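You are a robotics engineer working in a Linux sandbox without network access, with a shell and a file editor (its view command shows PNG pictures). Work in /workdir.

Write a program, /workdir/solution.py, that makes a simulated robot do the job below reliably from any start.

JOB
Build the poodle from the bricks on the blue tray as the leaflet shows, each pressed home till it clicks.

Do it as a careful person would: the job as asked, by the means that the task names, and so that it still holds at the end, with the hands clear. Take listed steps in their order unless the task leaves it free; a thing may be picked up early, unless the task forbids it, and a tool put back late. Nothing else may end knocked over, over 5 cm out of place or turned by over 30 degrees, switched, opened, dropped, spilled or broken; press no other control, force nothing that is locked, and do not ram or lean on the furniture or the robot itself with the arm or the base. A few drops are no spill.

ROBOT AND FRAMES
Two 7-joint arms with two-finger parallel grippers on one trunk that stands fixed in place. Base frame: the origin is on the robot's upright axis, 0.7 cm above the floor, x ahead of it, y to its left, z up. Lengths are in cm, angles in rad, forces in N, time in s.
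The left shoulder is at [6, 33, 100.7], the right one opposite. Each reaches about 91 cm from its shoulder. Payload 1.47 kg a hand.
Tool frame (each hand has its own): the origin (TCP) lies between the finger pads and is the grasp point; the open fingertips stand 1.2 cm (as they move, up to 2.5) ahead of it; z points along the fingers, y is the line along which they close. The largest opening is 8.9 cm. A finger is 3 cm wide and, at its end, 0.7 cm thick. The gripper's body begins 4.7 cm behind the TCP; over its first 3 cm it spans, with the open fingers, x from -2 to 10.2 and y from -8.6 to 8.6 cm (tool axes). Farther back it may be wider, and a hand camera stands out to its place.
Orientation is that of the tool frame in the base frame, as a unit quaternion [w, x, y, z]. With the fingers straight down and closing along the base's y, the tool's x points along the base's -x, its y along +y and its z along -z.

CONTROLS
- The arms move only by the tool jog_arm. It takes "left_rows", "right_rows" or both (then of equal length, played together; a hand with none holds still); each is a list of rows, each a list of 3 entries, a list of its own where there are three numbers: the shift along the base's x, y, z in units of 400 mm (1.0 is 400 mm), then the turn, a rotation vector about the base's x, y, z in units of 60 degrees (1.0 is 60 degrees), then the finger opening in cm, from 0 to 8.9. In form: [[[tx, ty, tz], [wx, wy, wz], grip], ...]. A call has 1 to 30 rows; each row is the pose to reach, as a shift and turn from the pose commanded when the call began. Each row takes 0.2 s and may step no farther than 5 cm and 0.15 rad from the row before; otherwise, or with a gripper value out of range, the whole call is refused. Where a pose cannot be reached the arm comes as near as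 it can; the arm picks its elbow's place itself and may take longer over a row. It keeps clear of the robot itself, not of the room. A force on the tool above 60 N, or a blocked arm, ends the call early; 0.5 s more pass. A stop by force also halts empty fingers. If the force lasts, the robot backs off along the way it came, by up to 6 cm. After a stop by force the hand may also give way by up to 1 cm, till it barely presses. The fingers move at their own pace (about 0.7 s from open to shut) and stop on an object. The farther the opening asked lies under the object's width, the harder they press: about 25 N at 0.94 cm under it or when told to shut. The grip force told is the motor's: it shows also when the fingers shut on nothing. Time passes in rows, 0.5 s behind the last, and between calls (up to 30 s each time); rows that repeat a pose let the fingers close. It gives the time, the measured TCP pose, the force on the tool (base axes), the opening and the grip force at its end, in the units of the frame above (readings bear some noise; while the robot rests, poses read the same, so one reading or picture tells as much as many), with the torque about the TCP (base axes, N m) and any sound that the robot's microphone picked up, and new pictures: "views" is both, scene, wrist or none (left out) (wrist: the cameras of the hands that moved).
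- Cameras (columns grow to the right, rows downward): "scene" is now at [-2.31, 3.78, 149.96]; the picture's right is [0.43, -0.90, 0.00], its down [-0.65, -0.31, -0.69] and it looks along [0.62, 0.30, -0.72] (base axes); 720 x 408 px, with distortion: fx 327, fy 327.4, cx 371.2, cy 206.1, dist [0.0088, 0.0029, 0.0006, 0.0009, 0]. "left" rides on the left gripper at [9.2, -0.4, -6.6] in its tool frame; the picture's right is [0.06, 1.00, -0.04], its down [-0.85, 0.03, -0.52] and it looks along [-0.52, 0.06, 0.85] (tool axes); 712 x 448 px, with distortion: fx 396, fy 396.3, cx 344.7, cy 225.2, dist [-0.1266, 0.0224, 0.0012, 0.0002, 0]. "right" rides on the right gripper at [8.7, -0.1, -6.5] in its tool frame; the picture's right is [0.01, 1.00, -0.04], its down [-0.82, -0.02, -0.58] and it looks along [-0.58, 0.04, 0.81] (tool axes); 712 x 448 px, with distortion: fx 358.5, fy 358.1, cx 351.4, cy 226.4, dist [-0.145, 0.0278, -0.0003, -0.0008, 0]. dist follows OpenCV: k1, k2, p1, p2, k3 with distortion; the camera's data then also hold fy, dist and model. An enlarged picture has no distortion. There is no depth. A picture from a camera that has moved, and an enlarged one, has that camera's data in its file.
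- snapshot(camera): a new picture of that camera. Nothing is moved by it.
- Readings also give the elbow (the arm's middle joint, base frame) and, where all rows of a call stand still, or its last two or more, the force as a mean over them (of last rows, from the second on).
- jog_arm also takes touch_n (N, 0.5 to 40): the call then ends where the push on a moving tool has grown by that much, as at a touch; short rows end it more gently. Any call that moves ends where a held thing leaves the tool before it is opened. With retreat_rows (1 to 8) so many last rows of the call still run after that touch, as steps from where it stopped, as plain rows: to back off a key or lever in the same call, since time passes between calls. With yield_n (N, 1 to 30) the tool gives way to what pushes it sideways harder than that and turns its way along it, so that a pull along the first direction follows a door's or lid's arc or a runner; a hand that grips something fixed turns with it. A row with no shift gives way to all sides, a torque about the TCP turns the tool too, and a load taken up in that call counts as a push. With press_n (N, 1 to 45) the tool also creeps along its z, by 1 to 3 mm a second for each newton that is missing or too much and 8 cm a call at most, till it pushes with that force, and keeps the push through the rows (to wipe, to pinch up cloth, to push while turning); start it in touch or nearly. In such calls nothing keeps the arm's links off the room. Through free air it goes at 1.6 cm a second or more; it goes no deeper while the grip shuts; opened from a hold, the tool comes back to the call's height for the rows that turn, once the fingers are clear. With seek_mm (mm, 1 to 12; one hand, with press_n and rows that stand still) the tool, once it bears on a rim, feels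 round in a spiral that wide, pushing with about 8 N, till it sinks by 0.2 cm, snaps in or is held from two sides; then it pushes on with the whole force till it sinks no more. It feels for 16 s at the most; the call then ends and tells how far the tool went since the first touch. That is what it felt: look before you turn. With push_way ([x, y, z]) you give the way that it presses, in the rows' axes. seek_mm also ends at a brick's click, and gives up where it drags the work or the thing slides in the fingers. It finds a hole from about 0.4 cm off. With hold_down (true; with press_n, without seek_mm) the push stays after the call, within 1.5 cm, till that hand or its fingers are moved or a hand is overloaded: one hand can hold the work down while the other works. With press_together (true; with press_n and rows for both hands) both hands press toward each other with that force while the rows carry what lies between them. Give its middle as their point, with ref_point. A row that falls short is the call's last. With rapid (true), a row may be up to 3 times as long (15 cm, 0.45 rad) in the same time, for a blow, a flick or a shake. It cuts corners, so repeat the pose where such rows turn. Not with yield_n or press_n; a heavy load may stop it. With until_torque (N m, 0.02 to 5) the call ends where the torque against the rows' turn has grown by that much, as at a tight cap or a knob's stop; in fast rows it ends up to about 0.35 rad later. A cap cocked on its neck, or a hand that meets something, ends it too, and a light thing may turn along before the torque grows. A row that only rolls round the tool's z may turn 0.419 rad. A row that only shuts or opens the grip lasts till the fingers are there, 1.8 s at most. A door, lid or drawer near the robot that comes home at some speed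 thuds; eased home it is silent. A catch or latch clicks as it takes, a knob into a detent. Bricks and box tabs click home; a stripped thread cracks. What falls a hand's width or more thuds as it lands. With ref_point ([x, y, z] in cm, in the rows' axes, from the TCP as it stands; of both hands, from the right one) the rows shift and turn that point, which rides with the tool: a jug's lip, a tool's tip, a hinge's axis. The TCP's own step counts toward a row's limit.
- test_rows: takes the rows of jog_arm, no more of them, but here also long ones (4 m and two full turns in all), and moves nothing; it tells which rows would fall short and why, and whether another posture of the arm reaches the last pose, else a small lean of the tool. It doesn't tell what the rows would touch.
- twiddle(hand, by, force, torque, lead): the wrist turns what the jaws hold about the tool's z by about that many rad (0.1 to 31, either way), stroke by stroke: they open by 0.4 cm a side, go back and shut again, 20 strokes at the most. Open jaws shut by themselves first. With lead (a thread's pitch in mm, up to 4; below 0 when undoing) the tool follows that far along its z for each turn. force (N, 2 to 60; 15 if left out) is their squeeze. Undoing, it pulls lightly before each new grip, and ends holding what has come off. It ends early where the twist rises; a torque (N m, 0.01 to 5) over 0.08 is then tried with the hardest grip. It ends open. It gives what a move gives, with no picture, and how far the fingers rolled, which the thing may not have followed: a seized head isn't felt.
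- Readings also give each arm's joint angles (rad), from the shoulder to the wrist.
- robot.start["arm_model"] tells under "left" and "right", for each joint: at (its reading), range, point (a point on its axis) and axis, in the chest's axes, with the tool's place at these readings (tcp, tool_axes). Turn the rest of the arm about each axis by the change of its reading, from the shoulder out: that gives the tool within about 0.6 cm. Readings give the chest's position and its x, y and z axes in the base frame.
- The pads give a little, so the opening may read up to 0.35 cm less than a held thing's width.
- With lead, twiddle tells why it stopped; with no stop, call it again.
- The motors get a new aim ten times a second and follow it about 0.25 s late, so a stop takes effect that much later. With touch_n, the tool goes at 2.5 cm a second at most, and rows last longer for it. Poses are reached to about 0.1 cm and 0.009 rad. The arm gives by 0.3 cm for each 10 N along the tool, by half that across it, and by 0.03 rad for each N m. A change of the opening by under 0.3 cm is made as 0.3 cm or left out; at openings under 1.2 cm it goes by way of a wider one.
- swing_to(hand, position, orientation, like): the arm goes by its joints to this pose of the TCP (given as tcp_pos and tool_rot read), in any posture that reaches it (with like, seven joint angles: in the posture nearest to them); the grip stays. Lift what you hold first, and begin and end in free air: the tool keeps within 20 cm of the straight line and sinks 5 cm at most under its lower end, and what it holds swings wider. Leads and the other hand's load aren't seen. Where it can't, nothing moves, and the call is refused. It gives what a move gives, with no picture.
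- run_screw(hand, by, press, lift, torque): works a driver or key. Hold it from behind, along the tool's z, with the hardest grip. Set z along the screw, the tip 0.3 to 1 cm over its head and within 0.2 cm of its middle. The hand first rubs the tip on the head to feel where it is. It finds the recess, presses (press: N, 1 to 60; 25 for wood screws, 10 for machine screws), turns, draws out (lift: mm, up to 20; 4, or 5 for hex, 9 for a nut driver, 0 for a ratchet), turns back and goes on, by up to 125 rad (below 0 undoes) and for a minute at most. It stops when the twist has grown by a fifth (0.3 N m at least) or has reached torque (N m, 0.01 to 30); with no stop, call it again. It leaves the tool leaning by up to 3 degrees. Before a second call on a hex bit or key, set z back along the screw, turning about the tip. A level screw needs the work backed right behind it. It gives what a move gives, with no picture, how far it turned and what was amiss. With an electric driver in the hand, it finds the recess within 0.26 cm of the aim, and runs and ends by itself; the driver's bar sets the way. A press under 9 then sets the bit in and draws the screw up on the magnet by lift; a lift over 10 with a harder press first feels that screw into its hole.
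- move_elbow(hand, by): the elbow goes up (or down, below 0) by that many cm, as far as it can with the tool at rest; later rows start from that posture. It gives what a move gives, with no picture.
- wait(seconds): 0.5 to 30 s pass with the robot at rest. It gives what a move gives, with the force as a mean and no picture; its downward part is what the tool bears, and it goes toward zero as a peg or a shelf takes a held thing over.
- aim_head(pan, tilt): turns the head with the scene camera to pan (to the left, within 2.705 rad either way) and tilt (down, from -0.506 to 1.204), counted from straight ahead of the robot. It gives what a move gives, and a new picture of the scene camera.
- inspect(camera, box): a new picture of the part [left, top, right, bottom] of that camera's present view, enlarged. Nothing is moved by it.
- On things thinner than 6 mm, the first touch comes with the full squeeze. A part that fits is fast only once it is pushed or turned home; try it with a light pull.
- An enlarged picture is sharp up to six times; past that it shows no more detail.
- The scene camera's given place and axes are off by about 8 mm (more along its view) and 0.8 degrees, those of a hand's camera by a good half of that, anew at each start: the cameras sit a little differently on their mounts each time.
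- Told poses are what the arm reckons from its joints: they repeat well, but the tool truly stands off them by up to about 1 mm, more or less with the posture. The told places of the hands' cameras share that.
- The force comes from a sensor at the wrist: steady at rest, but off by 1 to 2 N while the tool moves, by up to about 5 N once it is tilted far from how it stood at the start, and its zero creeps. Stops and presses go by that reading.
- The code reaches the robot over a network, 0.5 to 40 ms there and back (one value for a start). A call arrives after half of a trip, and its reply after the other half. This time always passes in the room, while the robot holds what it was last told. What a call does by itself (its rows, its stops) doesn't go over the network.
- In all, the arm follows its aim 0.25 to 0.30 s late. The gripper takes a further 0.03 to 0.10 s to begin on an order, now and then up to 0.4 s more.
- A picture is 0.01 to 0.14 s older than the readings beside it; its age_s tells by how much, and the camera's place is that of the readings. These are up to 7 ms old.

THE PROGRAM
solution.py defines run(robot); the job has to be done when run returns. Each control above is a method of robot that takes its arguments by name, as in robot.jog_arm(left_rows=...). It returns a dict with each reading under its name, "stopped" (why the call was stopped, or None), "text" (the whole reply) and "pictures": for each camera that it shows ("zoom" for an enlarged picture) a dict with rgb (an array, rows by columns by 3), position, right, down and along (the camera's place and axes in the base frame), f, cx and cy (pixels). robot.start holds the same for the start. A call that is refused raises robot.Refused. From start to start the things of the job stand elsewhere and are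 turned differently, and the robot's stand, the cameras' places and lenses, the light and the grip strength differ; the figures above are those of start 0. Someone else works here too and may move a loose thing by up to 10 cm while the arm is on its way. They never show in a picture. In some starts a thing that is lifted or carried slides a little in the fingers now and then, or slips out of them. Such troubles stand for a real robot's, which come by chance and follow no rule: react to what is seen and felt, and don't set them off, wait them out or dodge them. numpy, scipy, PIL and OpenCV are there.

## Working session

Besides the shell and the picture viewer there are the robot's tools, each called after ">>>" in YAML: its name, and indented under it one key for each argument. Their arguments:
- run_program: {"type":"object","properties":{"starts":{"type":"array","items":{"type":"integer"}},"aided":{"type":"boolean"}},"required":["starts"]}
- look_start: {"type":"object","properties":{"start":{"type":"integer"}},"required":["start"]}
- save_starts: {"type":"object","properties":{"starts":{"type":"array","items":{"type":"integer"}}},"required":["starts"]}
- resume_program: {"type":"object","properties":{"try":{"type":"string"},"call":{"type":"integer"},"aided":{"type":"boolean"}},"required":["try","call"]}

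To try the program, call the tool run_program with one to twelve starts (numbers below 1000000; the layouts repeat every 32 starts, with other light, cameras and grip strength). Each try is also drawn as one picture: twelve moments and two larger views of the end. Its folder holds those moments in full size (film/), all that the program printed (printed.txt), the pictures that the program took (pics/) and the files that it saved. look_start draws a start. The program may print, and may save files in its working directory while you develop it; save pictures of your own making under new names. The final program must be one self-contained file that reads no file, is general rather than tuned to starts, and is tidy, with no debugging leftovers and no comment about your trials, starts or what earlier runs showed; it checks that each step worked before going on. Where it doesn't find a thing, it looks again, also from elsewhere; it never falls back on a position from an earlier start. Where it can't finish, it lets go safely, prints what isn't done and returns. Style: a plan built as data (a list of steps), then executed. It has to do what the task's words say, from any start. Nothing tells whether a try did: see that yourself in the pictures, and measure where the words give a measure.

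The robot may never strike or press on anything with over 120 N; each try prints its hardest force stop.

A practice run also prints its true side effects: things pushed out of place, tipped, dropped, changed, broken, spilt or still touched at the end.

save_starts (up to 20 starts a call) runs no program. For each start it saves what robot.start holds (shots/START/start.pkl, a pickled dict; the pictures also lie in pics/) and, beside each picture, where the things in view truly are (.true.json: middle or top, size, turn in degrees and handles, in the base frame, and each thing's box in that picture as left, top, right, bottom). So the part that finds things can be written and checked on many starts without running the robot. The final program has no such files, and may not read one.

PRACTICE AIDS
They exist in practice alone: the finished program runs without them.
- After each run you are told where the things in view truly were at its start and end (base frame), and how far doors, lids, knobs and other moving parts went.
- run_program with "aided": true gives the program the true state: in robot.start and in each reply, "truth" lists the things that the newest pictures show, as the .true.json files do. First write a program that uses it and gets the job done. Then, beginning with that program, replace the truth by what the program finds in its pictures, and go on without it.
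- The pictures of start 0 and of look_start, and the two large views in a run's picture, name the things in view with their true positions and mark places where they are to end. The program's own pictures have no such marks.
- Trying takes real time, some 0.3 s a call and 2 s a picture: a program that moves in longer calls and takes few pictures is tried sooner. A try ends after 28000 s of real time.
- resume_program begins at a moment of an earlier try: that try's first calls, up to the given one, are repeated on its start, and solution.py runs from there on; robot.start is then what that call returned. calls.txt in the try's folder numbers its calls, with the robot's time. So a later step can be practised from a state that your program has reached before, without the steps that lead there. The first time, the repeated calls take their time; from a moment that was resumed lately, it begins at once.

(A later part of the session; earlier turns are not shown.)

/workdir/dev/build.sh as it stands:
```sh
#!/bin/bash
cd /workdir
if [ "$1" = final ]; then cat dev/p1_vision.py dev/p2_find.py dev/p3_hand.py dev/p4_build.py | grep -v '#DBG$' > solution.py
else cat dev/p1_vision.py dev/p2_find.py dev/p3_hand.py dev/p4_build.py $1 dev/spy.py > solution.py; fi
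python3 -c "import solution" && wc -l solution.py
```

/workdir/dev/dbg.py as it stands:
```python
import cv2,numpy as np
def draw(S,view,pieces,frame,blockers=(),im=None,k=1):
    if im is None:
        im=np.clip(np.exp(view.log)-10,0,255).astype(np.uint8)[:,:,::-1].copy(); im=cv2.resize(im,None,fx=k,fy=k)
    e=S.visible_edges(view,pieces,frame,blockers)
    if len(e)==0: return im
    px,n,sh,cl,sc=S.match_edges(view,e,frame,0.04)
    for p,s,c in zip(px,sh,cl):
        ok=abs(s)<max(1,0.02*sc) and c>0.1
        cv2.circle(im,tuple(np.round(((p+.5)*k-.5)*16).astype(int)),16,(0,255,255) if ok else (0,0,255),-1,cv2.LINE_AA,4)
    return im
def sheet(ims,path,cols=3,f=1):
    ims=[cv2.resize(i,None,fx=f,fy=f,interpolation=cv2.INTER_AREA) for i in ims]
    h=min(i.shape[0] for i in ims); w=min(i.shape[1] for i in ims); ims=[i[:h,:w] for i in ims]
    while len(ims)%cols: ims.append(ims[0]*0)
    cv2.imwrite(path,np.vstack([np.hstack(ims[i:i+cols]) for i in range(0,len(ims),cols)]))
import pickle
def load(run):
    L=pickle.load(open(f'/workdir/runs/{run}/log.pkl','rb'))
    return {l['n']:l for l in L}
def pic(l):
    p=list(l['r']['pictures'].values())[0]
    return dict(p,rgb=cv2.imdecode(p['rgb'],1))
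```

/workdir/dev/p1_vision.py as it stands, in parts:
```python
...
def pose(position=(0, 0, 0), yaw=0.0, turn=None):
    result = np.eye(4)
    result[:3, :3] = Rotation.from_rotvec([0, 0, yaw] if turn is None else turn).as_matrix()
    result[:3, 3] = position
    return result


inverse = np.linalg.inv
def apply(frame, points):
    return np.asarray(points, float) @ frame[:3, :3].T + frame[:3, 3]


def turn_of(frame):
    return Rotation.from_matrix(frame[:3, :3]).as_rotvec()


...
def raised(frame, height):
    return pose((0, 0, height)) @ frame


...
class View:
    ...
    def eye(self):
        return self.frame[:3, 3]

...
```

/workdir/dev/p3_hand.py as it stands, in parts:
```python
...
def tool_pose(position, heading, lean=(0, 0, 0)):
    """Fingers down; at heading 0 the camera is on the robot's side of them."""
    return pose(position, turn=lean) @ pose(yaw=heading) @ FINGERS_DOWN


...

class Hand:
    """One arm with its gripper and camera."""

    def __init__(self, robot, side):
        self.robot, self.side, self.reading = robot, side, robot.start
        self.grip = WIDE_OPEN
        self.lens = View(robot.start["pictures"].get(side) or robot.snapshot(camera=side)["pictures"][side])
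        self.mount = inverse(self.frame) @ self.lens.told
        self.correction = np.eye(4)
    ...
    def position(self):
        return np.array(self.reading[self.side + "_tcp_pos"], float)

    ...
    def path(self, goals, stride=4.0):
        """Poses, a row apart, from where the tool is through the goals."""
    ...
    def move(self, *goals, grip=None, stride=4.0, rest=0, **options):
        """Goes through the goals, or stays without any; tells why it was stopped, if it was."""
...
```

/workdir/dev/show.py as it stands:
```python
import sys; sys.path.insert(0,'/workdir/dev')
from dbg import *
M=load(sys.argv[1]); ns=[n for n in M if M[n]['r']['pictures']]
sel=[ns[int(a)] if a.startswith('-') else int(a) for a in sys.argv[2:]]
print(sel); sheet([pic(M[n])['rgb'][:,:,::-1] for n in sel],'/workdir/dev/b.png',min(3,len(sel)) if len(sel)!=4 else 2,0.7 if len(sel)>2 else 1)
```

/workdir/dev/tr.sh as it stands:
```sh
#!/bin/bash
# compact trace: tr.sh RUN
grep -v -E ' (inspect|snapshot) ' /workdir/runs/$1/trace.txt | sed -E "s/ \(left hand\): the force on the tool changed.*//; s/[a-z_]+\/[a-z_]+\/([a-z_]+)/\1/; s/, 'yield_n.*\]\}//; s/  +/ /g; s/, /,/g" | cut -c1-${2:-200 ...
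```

```bash
cd /workdir; dev/tr.sh 009_start0 | grep -E '=====|grasp|rel |touch \[|press_n|pressed|seated|felt' | grep -v "'press_n': 2 " | sed 's/carry_out.press_home//; s/d=.0.0,0.0,0.0. g=0.0//'
```

```text
 # ===== hind paw
 # grasp [0.0,0.0,-3.26,0.0,0.0,0.0] cost 0.052 heading [-2.011,1.102] over -18.742
 # rel [0.04,0.01,0.78,0.1,-0.3,-0.0]
 # touch [0.051,-0.033,0.322]
37 52.2  {'press_n': 14  p [44.67,30.58,93.58] F [-2.4,-1.2,15.3] w 3.16 ['heard: click']
 # pressed [0.191,-0.033,-0.018] True
 # seated [0.04,0.01,-0.03,0.1,-0.1,0.0] 0.937
 # ===== front paw
 # grasp [0.0,0.0,-3.26,0.0,0.0,0.0] cost 0.134 heading [-2.828,0.381] over -23.774
 # rel [-0.06,0.01,0.67,-0.6,-0.4,0.0]
 # touch [0.019,-0.013,0.343]
55 73.8  {'press_n': 14  p [45.16,24.12,93.53] F [-3.0,-0.1,15.6] w 3.16 ['heard: click']
 # pressed [0.159,-0.013,0.003] True
 # seated [0.04,0.01,-0.04,0.3,-0.1,0.1] 0.92
 # ===== hind leg
 # grasp [0.0,0.0,-3.26,0.0,0.0,0.0] cost 0.018 heading [-1.312,1.597] over -7.568
 # rel [-0.1,0.0,0.77,0.2,0.3,0.1]
 # touch [0.06,-0.008,0.261]
73 93.4  {'press_n': 14  p [44.41,30.5,95.51] F [-1.2,-0.3,12.6] w 3.16 ['heard: click']
 # pressed [0.09,0.002,-0.059] True
 # seated [0.02,0.01,-0.02,-0.0,0.2,-0.0] 0.958
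 # ===== front leg
 # grasp [0.0,0.0,-3.26,0.0,0.0,0.0] cost 0.074 heading [-0.75,2.246] over -14.776
 # rel [0.05,0.0,0.69,0.1,-0.2,-0.0]
 # touch [-0.003,-0.022,0.297]
90 112.0  {'press_n': 14  p [44.99,24.03,95.58] F [-1.6,0.6,13.5] w 3.16 ['heard: click']
 # pressed [0.167,-0.052,-0.003] True
 # seated [0.03,0.01,-0.03,-0.0,0.2,0.1] 0.958
 # ===== body
 # grasp [0.0,0.0,-3.26,0.0,0.0,0.0] cost 0.224 heading [-3.238,-0.497] over -12.174
 # rel [0.04,0.01,0.68,-0.0,0.2,0.1]
 # touch [0.003,0.021,0.377]
109 135.9  {'press_n': 14  p [44.64,27.27,97.79] F [-1.3,-0.4,14.4] w 3.16 
110 137.6  {'press_n': 22  p [44.64,27.29,97.77] F [-0.6,1.1,20.6] w 3.16 
111 139.3  {'press_n': 32  p [44.66,27.32,97.49] F [-1.4,0.1,32.2] w 3.16 ['heard: click']
 # pressed [0.143,0.031,0.007] True
 # seated [-0.0,0.0,0.0,0.0,-0.1,0.1] 0.961
 # ===== tail
 # grasp [0.0,0.0,-3.26,0.0,0.0,0.0] cost 0.217 heading [-3.659,-1.36] over -25.017
 # rel [-0.02,-0.06,0.62,-0.0,0.1,-0.4]
 # touch [0.024,-0.032,0.283]
131 166.2  {'press_n': 14  p [44.17,30.41,99.33] F [-1.3,0.9,14.4] w 3.16 ['heard: click']
 # pressed [0.144,-0.002,-0.047] True
 # seated [0.03,0.01,-0.03,-0.0,-0.2,0.1] 0.91
 # ===== chest
 # grasp [0.0,0.0,-3.26,0.0,0.0,0.0] cost 0.042 heading [-1.915,0.581] over -14.302
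```

```bash
cd /workdir; dev/tr.sh 009_start0 | tail -8; python3 dev/show.py 009_start0 -2 -1
```

```text
 # model [44.31,25.73,89.72,-0.1,0.1,-85.5] change [-0.05,-0.04,-0.01,-0.1,0.0,-0.3] 0.913
 # seated [0.03,0.01,-0.03,-0.0,-0.2,0.1] 0.91
 # ===== chest
136 171.7 travel d=[15.7,8.18,-0.47] g=6.0 p [59.65,38.63,103.73] F [0.2,0.2,-0.2] w 6.05 
 # close [59.599,38.595,89.682] moved [-0.038,0.001,-0.072]
 # grasp [0.0,0.0,-3.26,0.0,0.0,0.0] cost 0.042 heading [-1.915,0.581] over -14.302
138 173.5 travel d=[-0.05,-0.03,-8.74] g=4.1 p [59.64,37.85,95.54] F [0.3,0.0,-0.2] w 4.05 ['the left forearm leant on something,up to 59 N','hardest press of base,trunk or arm so far: 59 N']
139 175.3 carry_out/pick_up {'touch_n': 4} d=[-0.04,0.75,-2.6] g=4.1 p [59.84,37.96,95.15] F [0.3,0.3,-0.4] w 4.05 ['the left forearm leant on something,up to 78 N','hardest press of base,trunk or arm
[137, 140]
```

View /workdir/dev/b.png

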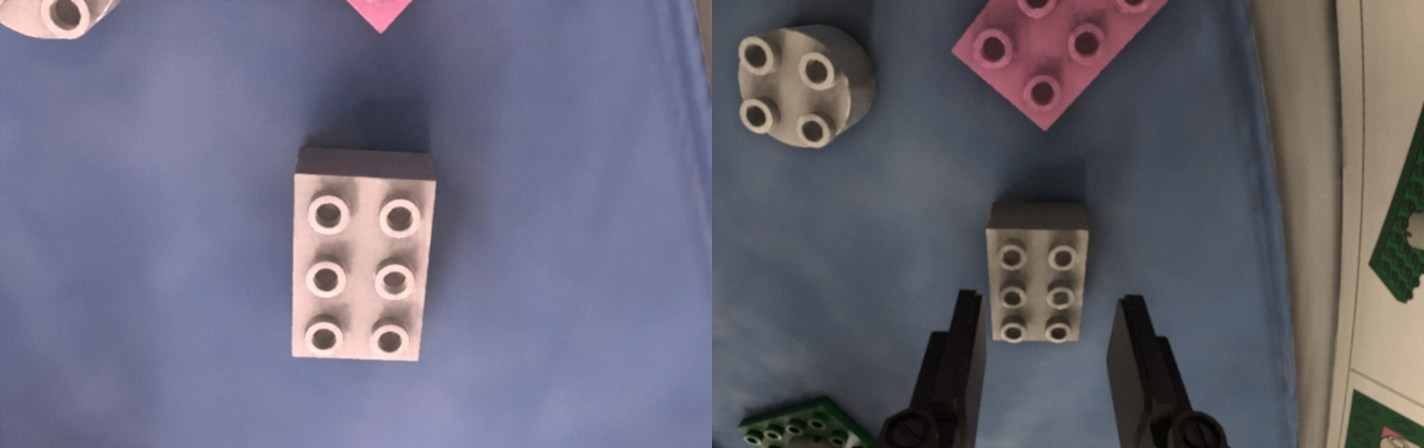

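```bash
cd /workdir
cat > dev/elbow.py <<'E'
import sys; sys.path.insert(0,'/workdir/dev')
from dbg import *
M=load(sys.argv[1]); k=0
for n,l in M.items():
    if 'travel' in l['who'] or n==0 or l['name'] in('move_elbow','swing_to'):
        k+=1
        if k%int(sys.argv[2])==0 or n==0: r=l['r']; print(n,l['name'][:5],np.round(r['left_tcp_pos']),'elbow',np.round(r['left_elbow']),np.round(r['left_joint angles'],2))
E
python3 dev/elbow.py 009_start0 2
```

```text
0 start [ 30.  35. 120.] elbow [ -3.  18. 125.] [-0.92 -0.78  0.38  1.93  0.28  1.94  2.6 ]
2 jog_a [ 40.  25. 122.] elbow [  4.  19. 127.] [-1.15 -0.59  0.81  1.57  0.45  1.96  2.92]
7 jog_a [ 46.  27. 101.] elbow [  3.  28. 130.] [-0.57 -0.33  0.63  2.2   0.2   1.22 -0.04]
10 jog_a [ 43.  26. 101.] elbow [  0.  26. 129.] [-0.57 -0.44  0.65  2.26  0.28  1.25  0.03]
17 jog_a [ 42.  34. 118.] elbow [  7.  17. 126.] [-1.39 -0.66  0.81  1.74  0.49  1.86  2.68]
21 jog_a [ 59.  19. 118.] elbow [ 22.  20. 123.] [-2.2  -0.7   1.66  0.91  0.8   1.97  3.02]
25 jog_a [ 49.   9. 104.] elbow [  8.  20. 128.] [-1.28 -0.42  1.55  1.78  0.43  1.39  1.33]
31 jog_a [45. 31. 98.] elbow [  4.  19. 127.] [-1.08 -0.57  0.98  2.28  0.49  1.24  1.3 ]
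44 jog_a [42.  8. 95.] elbow [  3.  24. 129.] [-0.74 -0.34  1.24  2.18  0.37  1.1   0.63]
60 jog_a [ 64.  14. 104.] elbow [ 23.  18. 120.] [-2.21 -0.76  2.01  1.13  0.68  1.63  1.8 ]
66 jog_a [ 44.  30. 100.] elbow [  3.  20. 127.] [-1.05 -0.56  0.93  2.24  0.46  1.3   1.31]
80 jog_a [55. 12. 95.] elbow [ 13.  14. 123.] [-1.65 -0.7   1.73  1.77  0.73  1.32  2.3 ]
95 jog_a [ 61.  25. 104.] elbow [ 22.  40. 125.] [-0.72  0.53  1.17  1.46 -0.49  1.47  0.35]
101 jog_a [ 44.  27. 102.] elbow [  3.  18. 126.] [-1.06 -0.62  0.96  2.18  0.51  1.38  1.35]
118 jog_a [46. 45. 95.] elbow [  8.  31. 130.] [-0.82 -0.16  0.5   2.24  0.08  1.04 -0.88]
136 jog_a [ 60.  39. 104.] elbow [ 17.  42. 127.] [-1.01  0.39  1.12  1.57 -0.35  1.4   1.37]
```

```bash
cd /workdir; python3 dev/elbow.py 009_start0 1 | tail -12; python3 - <<'E'
import sys; sys.path.insert(0,'/workdir/dev')
from dbg import *
M=load('009_start0'); print(M[139]['r']['stopped'],{k:v for k,v in M[139]['r'].items() if not k.startswith(('right','left_t','pict','text','chest'))})
E
ls runs/009_start0/film; python3 -c "
import cv2,glob,numpy as np
f=sorted(glob.glob('runs/009_start0/film/*')); cv2.imwrite('dev/b.png',np.hstack([cv2.resize(cv2.imread(x),(720,408)) for x in (f[8],f[11])]))"
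```

```text
66 jog_a [ 44.  30. 100.] elbow [  3.  20. 127.] [-1.05 -0.56  0.93  2.24  0.46  1.3   1.31]
78 jog_a [ 55.  12. 104.] elbow [ 13.  16. 124.] [-1.68 -0.63  1.67  1.57  0.63  1.51  2.37]
80 jog_a [55. 12. 95.] elbow [ 13.  14. 123.] [-1.65 -0.7   1.73  1.77  0.73  1.32  2.3 ]
84 jog_a [ 45.  24. 100.] elbow [  2.  20. 127.] [-0.97 -0.56  1.    2.2   0.48  1.29  1.46]
95 jog_a [ 61.  25. 104.] elbow [ 22.  40. 125.] [-0.72  0.53  1.17  1.46 -0.49  1.47  0.35]
97 jog_a [61. 25. 95.] elbow [ 23.  42. 124.] [-0.74  0.6   1.14  1.65 -0.56  1.28  0.41]
101 jog_a [ 44.  27. 102.] elbow [  3.  18. 126.] [-1.06 -0.62  0.96  2.18  0.51  1.38  1.35]
116 jog_a [ 46.  45. 104.] elbow [  7.  30. 130.] [-0.78 -0.21  0.43  2.04  0.09  1.3  -0.89]
118 jog_a [46. 45. 95.] elbow [  8.  31. 130.] [-0.82 -0.16  0.5   2.24  0.08  1.04 -0.88]
122 jog_a [ 44.  30. 104.] elbow [  3.  20. 127.] [-1.04 -0.57  0.88  2.15  0.43  1.4   1.33]
136 jog_a [ 60.  39. 104.] elbow [ 17.  42. 127.] [-1.01  0.39  1.12  1.57 -0.35  1.4   1.37]
138 jog_a [60. 38. 96.] elbow [ 18.  43. 126.] [-1.    0.44  1.08  1.77 -0.43  1.19  1.41]
stopped in row 3 (left hand): the arm was blocked (forearm on something outside); the commanded pose is now the measured one {'stopped': 'stopped in row 3 (left hand): the arm was blocked (forearm on something outside); the commanded pose is now the measured one', 't': 175.3, 'left_wrist_force': [0.3, 0.3, -0.4], 'left_moment': [-0.03, 0.05, 0.01], 'left_gripper_width': 4.05, 'left_grasp_force': 0.1, 'left_joint angles': [-0.948, 0.403, 1.007, 1.773, -0.391, 1.164, 1.386], 'left_elbow': [17.8, 41.9, 126.51], "left joints allow a turn about the tool's z of": [4.887, -1.745], 'the left forearm leant on something, up to 78 N': '', 'head pan, tilt': [0.447, 0.808], 'hardest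 press of base, trunk or arm so far': '77 N', 'stops so far': 1, 'stopped in row 3 (left hand)': 'the arm was blocked (forearm on something outside); the commanded pose is now the measured one'}
00_0s.png
01_16s.png
02_35s.png
03_46s.png
04_59s.png
05_72s.png
06_92s.png
07_106s.png
08_119s.png
09_136s.png
10_159s.png
11_175s.png
```

View /workdir/dev/b.png

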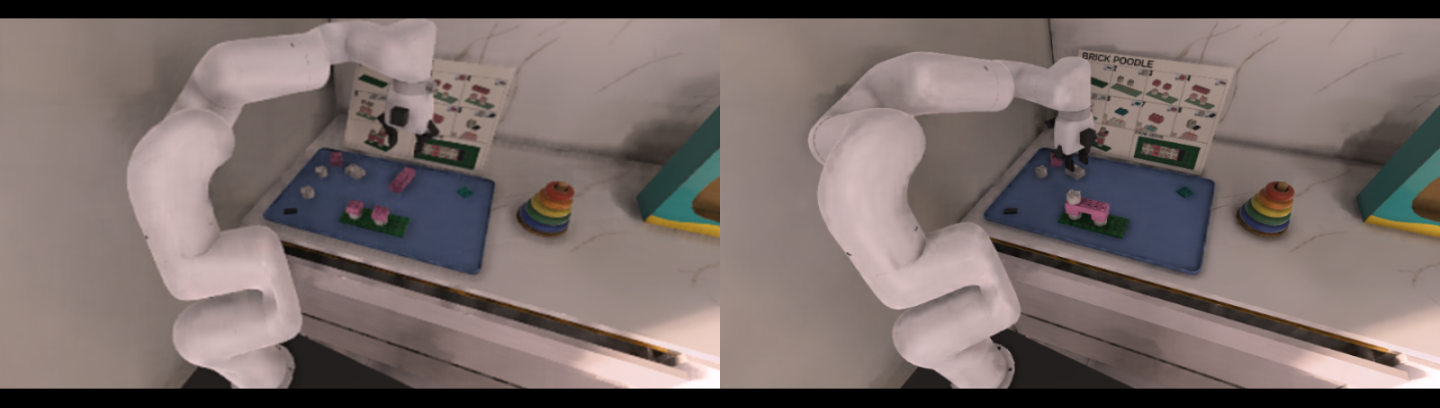

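```bash
cd /workdir
python3 - <<'E'
p='/workdir/dev/p3_hand.py'; s=open(p).read()
s=s.replace('''class Hand:''','''class Chain:
    """An arm's joints, from the robot's own model of them."""

    def __init__(self, start, side):
        model = start["arm_model"][side]
        self.chest = pose(start["chest position"])
        self.chest[:3, :3] = np.transpose(start["chest axes"])
        self.rest, self.limits = np.array(model["at"]), np.array(model["range"])
        self.points, self.axes = np.array(model["point"]), np.array(model["axis"])
        self.tool = pose(model["tcp"])
        self.tool[:3, :3] = np.transpose(model["tool_axes"])

    def forward(self, angles):
        """The tool's pose and the elbow's position."""
        turns = Rotation.from_rotvec(self.axes * (angles - self.rest)[:, None]).as_matrix()
        frames, link = [self.chest], np.eye(4)
        for turn, point in zip(turns, self.points):
            link[:3, :3], link[:3, 3] = turn, point - turn @ point
            frames.append(frames[-1] @ link)
        return frames[-1] @ self.tool, apply(frames[3], self.points[3])


class Hand:''')
open(p,'w').write(s)
E
cat > dev/exp2.py <<'E'

def run(robot):
    H=Hand(robot,'left'); C=Chain(robot.start,'left')
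    def ik(T,y):
        q0=np.array(H.reading['left_joint angles'])
        def res(q):
            t,e=C.forward(q); d=inverse(T)@t
            return np.r_[d[:3,3]*10,turn_of(d)*200,(e[1]-y),(q-q0)*.1]
        return least_squares(res,q0,bounds=C.limits.T).x
    def st(tag): print(tag,H.reading['t'],H.position,np.round(H.reading['left_elbow']),np.round(H.reading['left_joint angles'],2),H.reading['stopped'])
    def swing(T,y):
        q=ik(T,y); x,yy,z,w=Rotation.from_matrix(T[:3,:3]).as_quat(); print('like',q.round(2))
        try: H.reading=robot.swing_to(hand='left',position=T[:3,3].tolist(),orientation=[w,x,yy,z],like=q.tolist())
        except robot.Refused as e: print('refused',e)
        st('swing')
    A=tool_pose((45,30,106),-1.5); B=tool_pose((60,39,106),-1.9)
    H.move(A); st('A'); H.move(B); st('B'); H.move(A); st('A')
    swing(B,22); H.move(raised(B,-8)); st('down'); H.move(B,stride=.5); st('up slow'); H.move(A); st('A'); H.move(B); st('B'); H.move(A); st('A')
    H.reading=robot.move_elbow(hand='left',by=-5); st('elbow'); H.move(B); st('B'); H.move(A); st('A')
    swing(tool_pose((62,48,106),-4.5),24); H.move(raised(H.frame,-8)); st('down');H.move(raised(H.frame,8)); H.move(A); st('A')
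    swing(tool_pose((50,52,106),-1.5),24)
E
dev/build.sh dev/exp2.py
```

```text
1096 solution.py
```

>>> run_program:
  starts: [7]
  aided: true

```text
start 7: the program ran to its end; ended at 38 s after 18 calls; force stops 0; side effects: none; picture: runs/010_start7/film.png
truly, at the start (base frame, cm): white round brick middle [59.0, 51.5, 91.0], turned 144.0 degrees; white round brick middle [55.5, 11.0, 91.0], turned 46.0 degrees; pink two-by-two brick middle [70.0, 19.5, 91.0], turned -72.0 degrees; pink two-by-two brick middle [60.5, 15.1, 91.0], turned -176.0 degrees; pink two-by-six brick middle [68.5, 27.3, 91.0], turned -69.0 degrees; white two-by-three brick middle [68.4, 43.4, 91.0], turned -33.0 degrees; white round brick middle [53.1, 48.0, 91.0], turned -105.0 degrees; teal two-by-two building plate middle [68.2, 11.7, 90.4], turned 149.0 degrees; pink two-by-three brick middle [66.4, 52.2, 91.0], turned 5.0 degrees; black one-by-two building tile middle [45.7, 49.5, 90.2], turned -75.0 degrees; white round brick middle [48.3, 13.1, 91.0], turned 91.0 degrees; green base plate middle [50.8, 28.8, 90.4], turned -88.0 degrees; blue play tray middle [58.8, 29.3, 90.0], turned -88.0 degrees; red ring middle [64.6, -13.2, 100.3], turned -136.0 degrees
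truly, at the end (base frame, cm): white round brick middle [59.0, 51.5, 91.0], turned 144.0 degrees; white round brick middle [55.5, 11.0, 91.0], turned 46.0 degrees; pink two-by-two brick middle [70.0, 19.5, 91.0], turned -72.0 degrees; pink two-by-two brick middle [60.5, 15.1, 91.0], turned -176.0 degrees; pink two-by-six brick middle [68.5, 27.3, 91.0], turned -69.0 degrees; white two-by-three brick middle [68.4, 43.4, 91.0], turned -33.0 degrees; white round brick middle [53.1, 48.0, 91.0], turned -105.0 degrees; teal two-by-two building plate middle [68.2, 11.7, 90.4], turned 149.0 degrees; pink two-by-three brick middle [66.4, 52.2, 91.0], turned 5.0 degrees; black one-by-two building tile middle [45.7, 49.5, 90.2], turned -75.0 degrees; white round brick middle [48.3, 13.1, 91.0], turned 91.0 degrees; green base plate middle [50.8, 28.8, 90.4], turned -88.0 degrees; blue play tray middle [58.8, 29.3, 90.0], turned -88.0 degrees; brick poodle leaflet middle [88.0, 28.8, 102.7], turned -90.0 degrees; red ring middle [64.6, -13.2, 100.3], turned -136.0 degrees
truly, parts that move: top drawer slides from 0 (shut) to 400 (open) mm: 0 at the start, 0 to 0 on the way, 0 at the end
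A 3.2 [ 45.01  29.97 106.  ] [  3.  25. 129.] [-0.76 -0.41  0.69  2.07  0.26  1.4   1.48] None
B 4.8 [ 59.99  39.04 106.  ] [ 17.  38. 128.] [-0.72  0.29  0.74  1.49 -0.19  1.44  1.26] None
A 6.5 [ 45.02  30.   106.04] [  3.  25. 129.] [-0.78 -0.42  0.71  2.07  0.27  1.4   1.47] None
like [ 0.89  0.66 -1.47  1.45  0.66  1.6   0.71]
swing 9.9 [ 60.03  39.   106.01] [ 21.  23. 124.] [ 0.88  0.63 -1.43  1.45  0.62  1.58  0.73] None
down 11.0 [59.95 39.09 97.97] [ 22.  21. 123.] [ 0.94  0.68 -1.4   1.66  0.68  1.39  0.68] None
up slow 15.0 [ 60.01  38.93 106.04] [ 21.  23. 124.] [ 0.88  0.61 -1.41  1.46  0.6   1.58  0.75] None
A 16.7 [ 45.    30.   105.99] [  7.  13. 123.] [ 1.75  0.83 -2.14  2.03  0.67  1.63  1.1 ] None
B 18.2 [ 60.04  38.95 106.07] [ 21.  23. 125.] [ 0.87  0.58 -1.38  1.46  0.58  1.56  0.76] None
A 19.8 [ 44.97  30.1  105.96] [  6.  14. 123.] [ 1.78  0.79 -2.15  2.04  0.64  1.6   1.13] None
elbow 20.8 [ 44.98  30.05 105.96] [ 10.   9. 118.] [ 1.57  1.03 -2.15  2.    0.82  1.78  0.96] None
B 22.4 [ 59.97  38.94 105.95] [ 23.  20. 122.] [ 0.89  0.78 -1.59  1.44  0.8   1.68  0.63] None
A 23.9 [ 45.    30.13 106.  ] [ 10.  10. 119.] [ 1.59  1.01 -2.15  2.01  0.81  1.76  0.98] None
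like [ 2.82 -0.37 -3.05  1.3  -0.03  1.47 -1.6 ]
swing 27.6 [ 62.05  48.04 105.96] [ 21.  39. 126.] [ 2.68 -0.39 -2.87  1.29 -0.1   1.48 -1.56] None
down 28.9 [61.99 47.97 98.02] [ 20.  41. 126.] [ 2.43 -0.42 -2.58  1.52 -0.23  1.27 -1.48] None
A 36.0 [ 45.04  29.96 106.06] [  3.  25. 129.] [ 2.38  0.4  -2.45  2.07  0.26  1.4   1.48] None
like [ 0.99  0.54 -1.73  1.75  0.53  1.5   0.83]
swing 38.3 [ 50.5   50.35 105.8 ] [ 17.  22. 126.] [ 1.11  0.58 -1.81  1.81  0.53  1.43  0.86] None
```

```bash
cd /workdir && ls dev && wc -l dev/p*.py && cat dev/build.sh
```

```text
a.png
b.png
build.sh
dbg.py
elbow.py
exp1.py
exp2.py
lib0.py
p1_vision.py
p2_find.py
p3_hand.py
p4_build.py
show.py
spy.py
stats.py
survey.py
sv_left.png
sv_right.png
sv_scene.png
t1.py
t2.py
t3.py
t4.py
t5.py
tr.sh
  365 dev/p1_vision.py
  118 dev/p2_find.py
  137 dev/p3_hand.py
  426 dev/p4_build.py
 1046 total
#!/bin/bash
cd /workdir
if [ "$1" = final ]; then cat dev/p1_vision.py dev/p2_find.py dev/p3_hand.py dev/p4_build.py | grep -v '#DBG$' > solution.py
else cat dev/p1_vision.py dev/p2_find.py dev/p3_hand.py dev/p4_build.py $1 dev/spy.py > solution.py; fi
python3 -c "import solution" && wc -l solution.py
```

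```bash
cd /workdir && cat dev/p1_vision.py
```

```text
"""Builds the brick poodle of the leaflet on the green base plate, with the left hand and its camera.

Lengths are in cm. A pose is a 4x4 matrix; a piece's frame lies in the middle of its underside,
with x along its length and z through its studs.
"""
from dataclasses import dataclass, field

import cv2
import numpy as np
from scipy.optimize import least_squares
from scipy.spatial.transform import Rotation

# ---------------------------------------------------------------- the pieces

PITCH, BRICK, PLATE = 1.6, 1.92, 0.64
STUD_HEIGHT, STUD_OUTER, STUD_INNER = 0.43, 0.464, 0.29
EDGE_INSET, BEVEL = 0.017, 0.03
TRAY_HALF, TRAY_RIM_WIDTH, TRAY_RIM_HEIGHT = np.array([26.0, 16.75]), 1.0, 0.8


@dataclass(frozen=True)
class Kind:
    name: str
    colour: str
    columns: int
    rows: int
    height: float
    round: bool = False
    smooth: bool = False

    @property
    def half(self):
        return np.array([self.columns, self.rows]) * PITCH / 2 - EDGE_INSET

    @property
    def top(self):
        return self.height + (0 if self.smooth else STUD_HEIGHT)

    @property
    def symmetry(self):
        return np.pi / 2 if self.columns == self.rows else np.pi

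    @property
    def studs(self):
        grid = np.mgrid[:self.columns, :self.rows].reshape(2, -1).T
        return np.zeros((0, 2)) if self.smooth else (grid - grid.mean(0)) * PITCH


BASE = Kind("green base plate", "green", 10, 4, PLATE)
ROUND = Kind("white round brick", "white", 2, 2, BRICK, round=True)
PINK_2X2 = Kind("pink 2x2 brick", "pink", 2, 2, BRICK)
PINK_2X3 = Kind("pink 2x3 brick", "pink", 3, 2, BRICK)
PINK_2X6 = Kind("pink 2x6 brick", "pink", 6, 2, BRICK)
WHITE_2X3 = Kind("white 2x3 brick", "white", 3, 2, BRICK)
TEAL_2X2 = Kind("teal 2x2 plate", "teal", 2, 2, PLATE)
TILE = Kind("black 1x2 tile", "black", 2, 1, PLATE, smooth=True)

# ---------------------------------------------------------------- geometry


def pose(position=(0, 0, 0), yaw=0.0, turn=None):
    result = np.eye(4)
    result[:3, :3] = Rotation.from_rotvec([0, 0, yaw] if turn is None else turn).as_matrix()
    result[:3, 3] = position
    return result


inverse = np.linalg.inv


def apply(frame, points):
    return np.asarray(points, float) @ frame[:3, :3].T + frame[:3, 3]


def turn_of(frame):
    return Rotation.from_matrix(frame[:3, :3]).as_rotvec()


def yaw_of(frame):
    return np.arctan2(frame[1, 0], frame[0, 0])


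def wrap(angle, period=2 * np.pi):
    return (angle + period / 2) % period - period / 2


def raised(frame, height):
    return pose((0, 0, height)) @ frame


def at_height(xy, z):
    xy = np.asarray(xy, float)
    return np.concatenate([xy, np.full(xy.shape[:-1] + (1,), z)], -1)


@dataclass
class Solid:
    """An upright box or cylinder in its own frame."""
    frame: np.ndarray
    half: np.ndarray
    low: float
    high: float
    round: bool = False

    def distance(self, points):
        local = apply(inverse(self.frame), points)
        up = np.maximum(self.low - local[..., 2], local[..., 2] - self.high)[..., None]
        side = np.abs(local[..., :2]) - self.half
        if self.round:
            side = np.linalg.norm(local[..., :2], axis=-1, keepdims=True) - self.half[0]
        gaps = np.concatenate([side, up], -1)
        return np.linalg.norm(np.maximum(gaps, 0), axis=-1) + np.minimum(gaps.max(-1), 0)

    def hides(self, points, eye, margin):
        """Which of the points lie behind this solid, grown by the margin, as seen from the eye."""
        start = apply(inverse(self.frame), points)
        way = apply(inverse(self.frame), eye) - start + 1e-9
        a = (np.r_[-self.half, self.low] - margin - start) / way
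        b = (np.r_[self.half, self.high] + margin - start) / way
        enter, leave = np.minimum(a, b).max(1), np.maximum(a, b).min(1)
        if self.round:
            speed = (way[:, :2] ** 2).sum(1)
            middle = -(start[:, :2] * way[:, :2]).sum(1) / speed
            spread = middle ** 2 - ((start[:, :2] ** 2).sum(1) - (self.half[0] + margin) ** 2) / speed
            spread = np.sqrt(np.maximum(spread, 0))
            enter, leave = np.maximum(enter, middle - spread), np.minimum(leave, middle + spread)
        return np.maximum(enter, 0) < np.minimum(leave, 1)


@dataclass(eq=False)
class Piece:
    kind: Kind
    frame: np.ndarray

    @property
    def position(self):
        return self.frame[:3, 3]

    def moved(self, frame):
        return Piece(self.kind, frame @ self.frame)

    def bounds(self):
        return Solid(self.frame, self.kind.half, 0, self.kind.top, self.kind.round)

    def solids(self):
        kind = self.kind
        studs = [Solid(self.frame @ pose((x, y, 0)), np.full(2, STUD_OUTER), kind.height, kind.top, True)
                 for x, y in kind.studs]
        return [Solid(self.frame, kind.half, 0, kind.height, kind.round)] + studs

    def edges(self, eye):
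        """Rows of: a point on an edge, the edge's direction, and which side is lighter (0: either)."""
        kind, rows = self.kind, []

        def circle(centre, radius, z, count, lighter):
            for angle in np.linspace(0, 2 * np.pi, count, endpoint=False):
                c, s = np.cos(angle), np.sin(angle)
                rows.append([centre[0] + radius * c, centre[1] + radius * s, z, -s, c, 0, lighter])

        def line(a, b):
            length = np.linalg.norm(b - a)
            for t in np.linspace(0.15, length - 0.15, int(length / 0.2)):
                rows.append([*(a + (b - a) * t / length), *((b - a) / length), 0])

        for stud in kind.studs:
            circle(stud, STUD_INNER, kind.top, 16, 1)
            circle(stud, STUD_OUTER, kind.top, 20, -1)
        if kind.round:
            x, y, _ = apply(inverse(self.frame), eye)
            angles = np.arctan2(y, x) + np.array([1, -1]) * np.arccos(min(kind.half[0] / np.hypot(x, y), 1))
            corners = kind.half[0] * np.c_[np.cos(angles), np.sin(angles)]
            for z in (BEVEL, kind.height):
                circle((0, 0), kind.half[0], z, 48, 0)
        else:
            corners = kind.half * [[1, 1], [-1, 1], [-1, -1], [1, -1]]
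            for z in (BEVEL, kind.height):
                for i in range(4):
                    line(at_height(corners[i - 1], z), at_height(corners[i], z))
        for corner in corners:
            line(at_height(corner, 0), at_height(corner, kind.height))
        rows = np.array(rows)
        return np.c_[apply(self.frame, rows[:, :3]), rows[:, 3:6] @ self.frame[:3, :3].T, rows[:, 6]]


# ---------------------------------------------------------------- pictures


def told_camera_pose(picture):
    frame = pose(picture["position"])
    frame[:3, :3] = Rotation.from_matrix(np.c_[picture["right"], picture["down"], picture["along"]]).as_matrix()
    return frame


class View:
    """A picture with its camera; the correction is the camera's true pose in its told one."""

    def __init__(self, picture, correction=np.eye(4)):
        self.told = told_camera_pose(picture)
        self.frame = self.told @ correction
        self.focal = np.array([picture["f"], picture.get("fy", picture["f"])])
        self.centre = np.array([picture["cx"], picture["cy"]])
        self.distortion = np.array(picture.get("dist", np.zeros(5)), float)
        self.log = np.log(np.asarray(picture["rgb"], np.float32) + 10)
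        self.size = np.array(self.log.shape[1::-1])

    @property
    def eye(self):
        return self.frame[:3, 3]

    def project(self, points):
        local = apply(inverse(self.frame), points)
        x, y = np.moveaxis(local[..., :2] / np.maximum(local[..., 2:], 0.1), -1, 0)
        k1, k2, p1, p2, k3 = self.distortion
        r2 = np.minimum(x * x + y * y, 3)
        radial = 1 + r2 * (k1 + r2 * (k2 + r2 * k3))
        bent = np.stack([x * radial + 2 * p1 * x * y + p2 * (r2 + 2 * x * x),
                         y * radial + p1 * (r2 + 2 * y * y) + 2 * p2 * x * y], -1)
        return bent * self.focal + self.centre

    def shows(self, pixels, border=0):
        return ((pixels >= border) & (pixels <= self.size - 1 - border)).all(-1)

    def scale_at(self, point):
        return self.focal[0] / max(apply(inverse(self.frame), point)[2], 1)

    def sample(self, pixels, blur):
        image = cv2.GaussianBlur(self.log, (0, 0), blur)
        pixels = np.clip(pixels, -5, 5000).astype(np.float32)
        return cv2.remap(image, pixels, None, cv2.INTER_LINEAR, borderMode=cv2.BORDER_REPLICATE)

    def flatten(self, plane, half, step):
        """The picture laid onto the plane's xy: log colours, where they are valid, and each cell's xy."""
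        xy = np.stack(np.meshgrid(*(np.arange(-h, h, step) for h in half)), -1)
        pixels = self.project(apply(plane, at_height(xy, 0)))
        blur = max(0.5, 0.4 * step * self.scale_at(plane[:3, 3]))
        return self.sample(pixels, blur), self.shows(pixels), xy


def find_studs(view, plane, half, least=0.3):
    """Stud tops in the plane, light rings round dark holes: their xy, strength and log colour."""
    step = 0.05
    flat, valid, xy = view.flatten(plane, half, step)
    grey = cv2.GaussianBlur(np.log(np.exp(flat).sum(2)), (0, 0), 0.7)
    slope = np.stack(np.gradient(grey)[::-1], -1) * valid[..., None]
    slope /= np.linalg.norm(slope, axis=-1, keepdims=True) + 0.025
    offsets = np.stack(np.meshgrid(*[np.arange(-13, 14) * step] * 2), -1)
    radius = np.linalg.norm(offsets, axis=-1) + 1e-9

    def band(middle):
        weights = np.exp(-0.5 * ((radius - middle) / 0.035) ** 2)
        return weights / weights.sum()

    kernel = (0.6 * band(STUD_INNER) - 0.4 * band(STUD_OUTER)) / radius
    strength = sum(cv2.filter2D(slope[..., i], -1, kernel * offsets[..., i]) for i in range(2))
    colour = cv2.filter2D(flat, -1, band((STUD_INNER + STUD_OUTER) / 2))
    peaks = (strength > least) & (strength == cv2.dilate(strength, np.ones((21, 21), np.uint8)))
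    return xy[peaks], strength[peaks], colour[peaks]


@dataclass
class Fit:
    frame: np.ndarray
    support: float
    stud_support: float
    information: np.ndarray


def visible_edges(view, pieces, frame, blockers):
    eye = apply(inverse(frame), view.eye)
    edges = np.vstack([piece.edges(eye) for piece in pieces])
    edges = edges[view.shows(view.project(apply(frame, edges[:, :3])), 8)]
    for solid in blockers:
        edges = edges[~solid.hides(apply(frame, edges[:, :3]), view.eye, 0.08)]
    for solid in (solid for piece in pieces for solid in piece.solids()):
        edges = edges[~solid.hides(edges[:, :3], eye, -0.01)]
    return edges


def match_edges(view, edges, frame, reach):
    """Searches across each edge: its pixel, its normal, how far off the picture's edge is, and how clear."""
    pixels = view.project(apply(frame, edges[:, :3]))
    along = view.project(apply(frame, edges[:, :3] + 0.01 * edges[:, 3:6])) - pixels
    normals = np.c_[-along[:, 1], along[:, 0]] / (np.linalg.norm(along, axis=1, keepdims=True) + 1e-9)
    scale = view.scale_at(apply(frame, edges[:, :3].mean(0)))
    span = max(reach * scale, 2.5)
    offsets = np.arange(-np.ceil(span) - 1, np.ceil(span) + 1.1, 0.5)
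    blur = max(0.8, 0.012 * scale)
    profiles = np.exp(view.sample(pixels[:, None] + offsets[:, None] * normals[:, None], blur))
    slope = (profiles[:, 4:] - profiles[:, :-4]) / profiles.mean((1, 2), keepdims=True)
    offsets, lighter = offsets[2:-2], edges[:, 6:]
    strength = np.where(lighter == 0, np.sqrt((slope ** 2).mean(2)), lighter * slope.mean(2))
    inner = strength[:, 1:-1]
    peaks = inner * (inner >= strength[:, :-2]) * (inner >= strength[:, 2:])
    best = np.argmax(peaks * np.exp(-(offsets[1:-1] / span) ** 2), 1)
    index = np.arange(len(edges))
    before, peak, after = (strength[index, best + i] for i in range(3))
    shift = offsets[best + 1] + 0.25 * np.clip((after - before) / np.maximum(2 * peak - before - after, 1e-6), -1, 1)
    clarity = np.clip((peaks[index, best] - 0.015) / 0.05, 0, 1)
    return pixels, normals, shift, clarity, scale


def fit_pose(view, pieces, guess, freedom, blockers=(), reaches=(0.16, 0.1, 0.06, 0.04, 0.04)):
    """Moves the guessed frame of a group of pieces till their edges lie on those in the picture.

    The freedom tells how far the guess may be off: three shifts and three turns, in its own axes.
    """
    change, freedom = np.zeros(6), np.array(freedom, float)

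    def changed(by):
        return guess @ pose(by[:3], turn=by[3:])

    for reach in reaches:
        edges = visible_edges(view, pieces, changed(change), blockers)
        if len(edges) < 15:
            return Fit(guess, 0, 0, np.zeros((6, 6)))
        pixels, normals, shift, clarity, scale = match_edges(view, edges, changed(change), reach)
        nudged = [view.project(apply(changed(change + 1e-4 * axis), edges[:, :3])) for axis in np.eye(6)]
        jacobian = (((np.array(nudged) - pixels) * normals).sum(2) / 1e-4).T
        noise, step = max(0.02 * scale, 0.8), np.zeros(6)
        for _ in range(4):
            weights = clarity / (1 + ((shift - jacobian @ step) / max(0.35 * reach * scale, 0.6)) ** 2) ** 2
            information = jacobian.T * weights @ jacobian / noise ** 2
            step = np.linalg.solve(information + np.diag(freedom ** -2),
                                   jacobian.T * weights @ shift / noise ** 2 - change / freedom ** 2)
        change += step
    agrees = (np.abs(shift - jacobian @ step) < max(0.02 * scale, 1.0)) & (clarity > 0.1)
    on_studs = edges[:, 6] != 0
    return Fit(changed(change), agrees.mean(), agrees[on_studs].sum() / max(on_studs.sum(), 1), information)


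def stud_patterns(kind, xy, strength):
    """All ways to lay the piece's studs on those found, best first: (mean strength, pose, studs used)."""
    gaps = xy[None] - xy[:, None]
    first, second = np.nonzero(np.abs(np.linalg.norm(gaps, axis=2) - PITCH) < 0.2)
    found, model = xy @ [1, 1j], kind.studs @ [1, 1j]
    patterns = {}
    for a, b in zip(found[first], found[second]):
        for anchor in model:
            distances = np.abs((a + (model - anchor) * (b - a) / abs(b - a))[:, None] - found)
            hit = distances.min(1) < 0.35
            used = distances.argmin(1)[hit]
            key = (*np.flatnonzero(hit), *used)
            if len(used) > 1 and key not in patterns:
                angle = np.angle(np.vdot(model[hit] - model[hit].mean(), found[used] - found[used].mean()))
                centre = found[used].mean() - np.exp(1j * angle) * model[hit].mean()
                patterns[key] = strength[used].sum() / len(model), pose((centre.real, centre.imag, 0), angle), used
    return sorted(patterns.values(), key=lambda pattern: -pattern[0])


def snap_to_studs(view, piece, reach=0.8):
    """The piece's frame, slid in its own plane onto the nearest studs in the picture."""
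    kind = piece.kind
    xy, strength, _ = find_studs(view, piece.frame @ pose((0, 0, kind.top)), kind.half + reach + 0.5, 0.4)
    found, model = xy @ [1, 1j], kind.studs @ [1, 1j]
    best_score, best = 0, np.eye(4)
    for angle in np.linspace(-0.4, 0.4, 5) / kind.half[0]:
        gaps = found[:, None] - model * np.exp(1j * angle)
        for shift in gaps[np.abs(gaps) < reach]:
            used, hit = np.nonzero(np.abs(gaps - shift) < 0.3)
            if len(used) > 1 and strength[used].sum() > best_score:
                turn = np.angle(np.vdot(model[hit] - model[hit].mean(), found[used] - found[used].mean()))
                centre = found[used].mean() - np.exp(1j * turn) * model[hit].mean()
                best_score, best = strength[used].sum(), pose((centre.real, centre.imag, 0), turn)
    return piece.frame @ best
```

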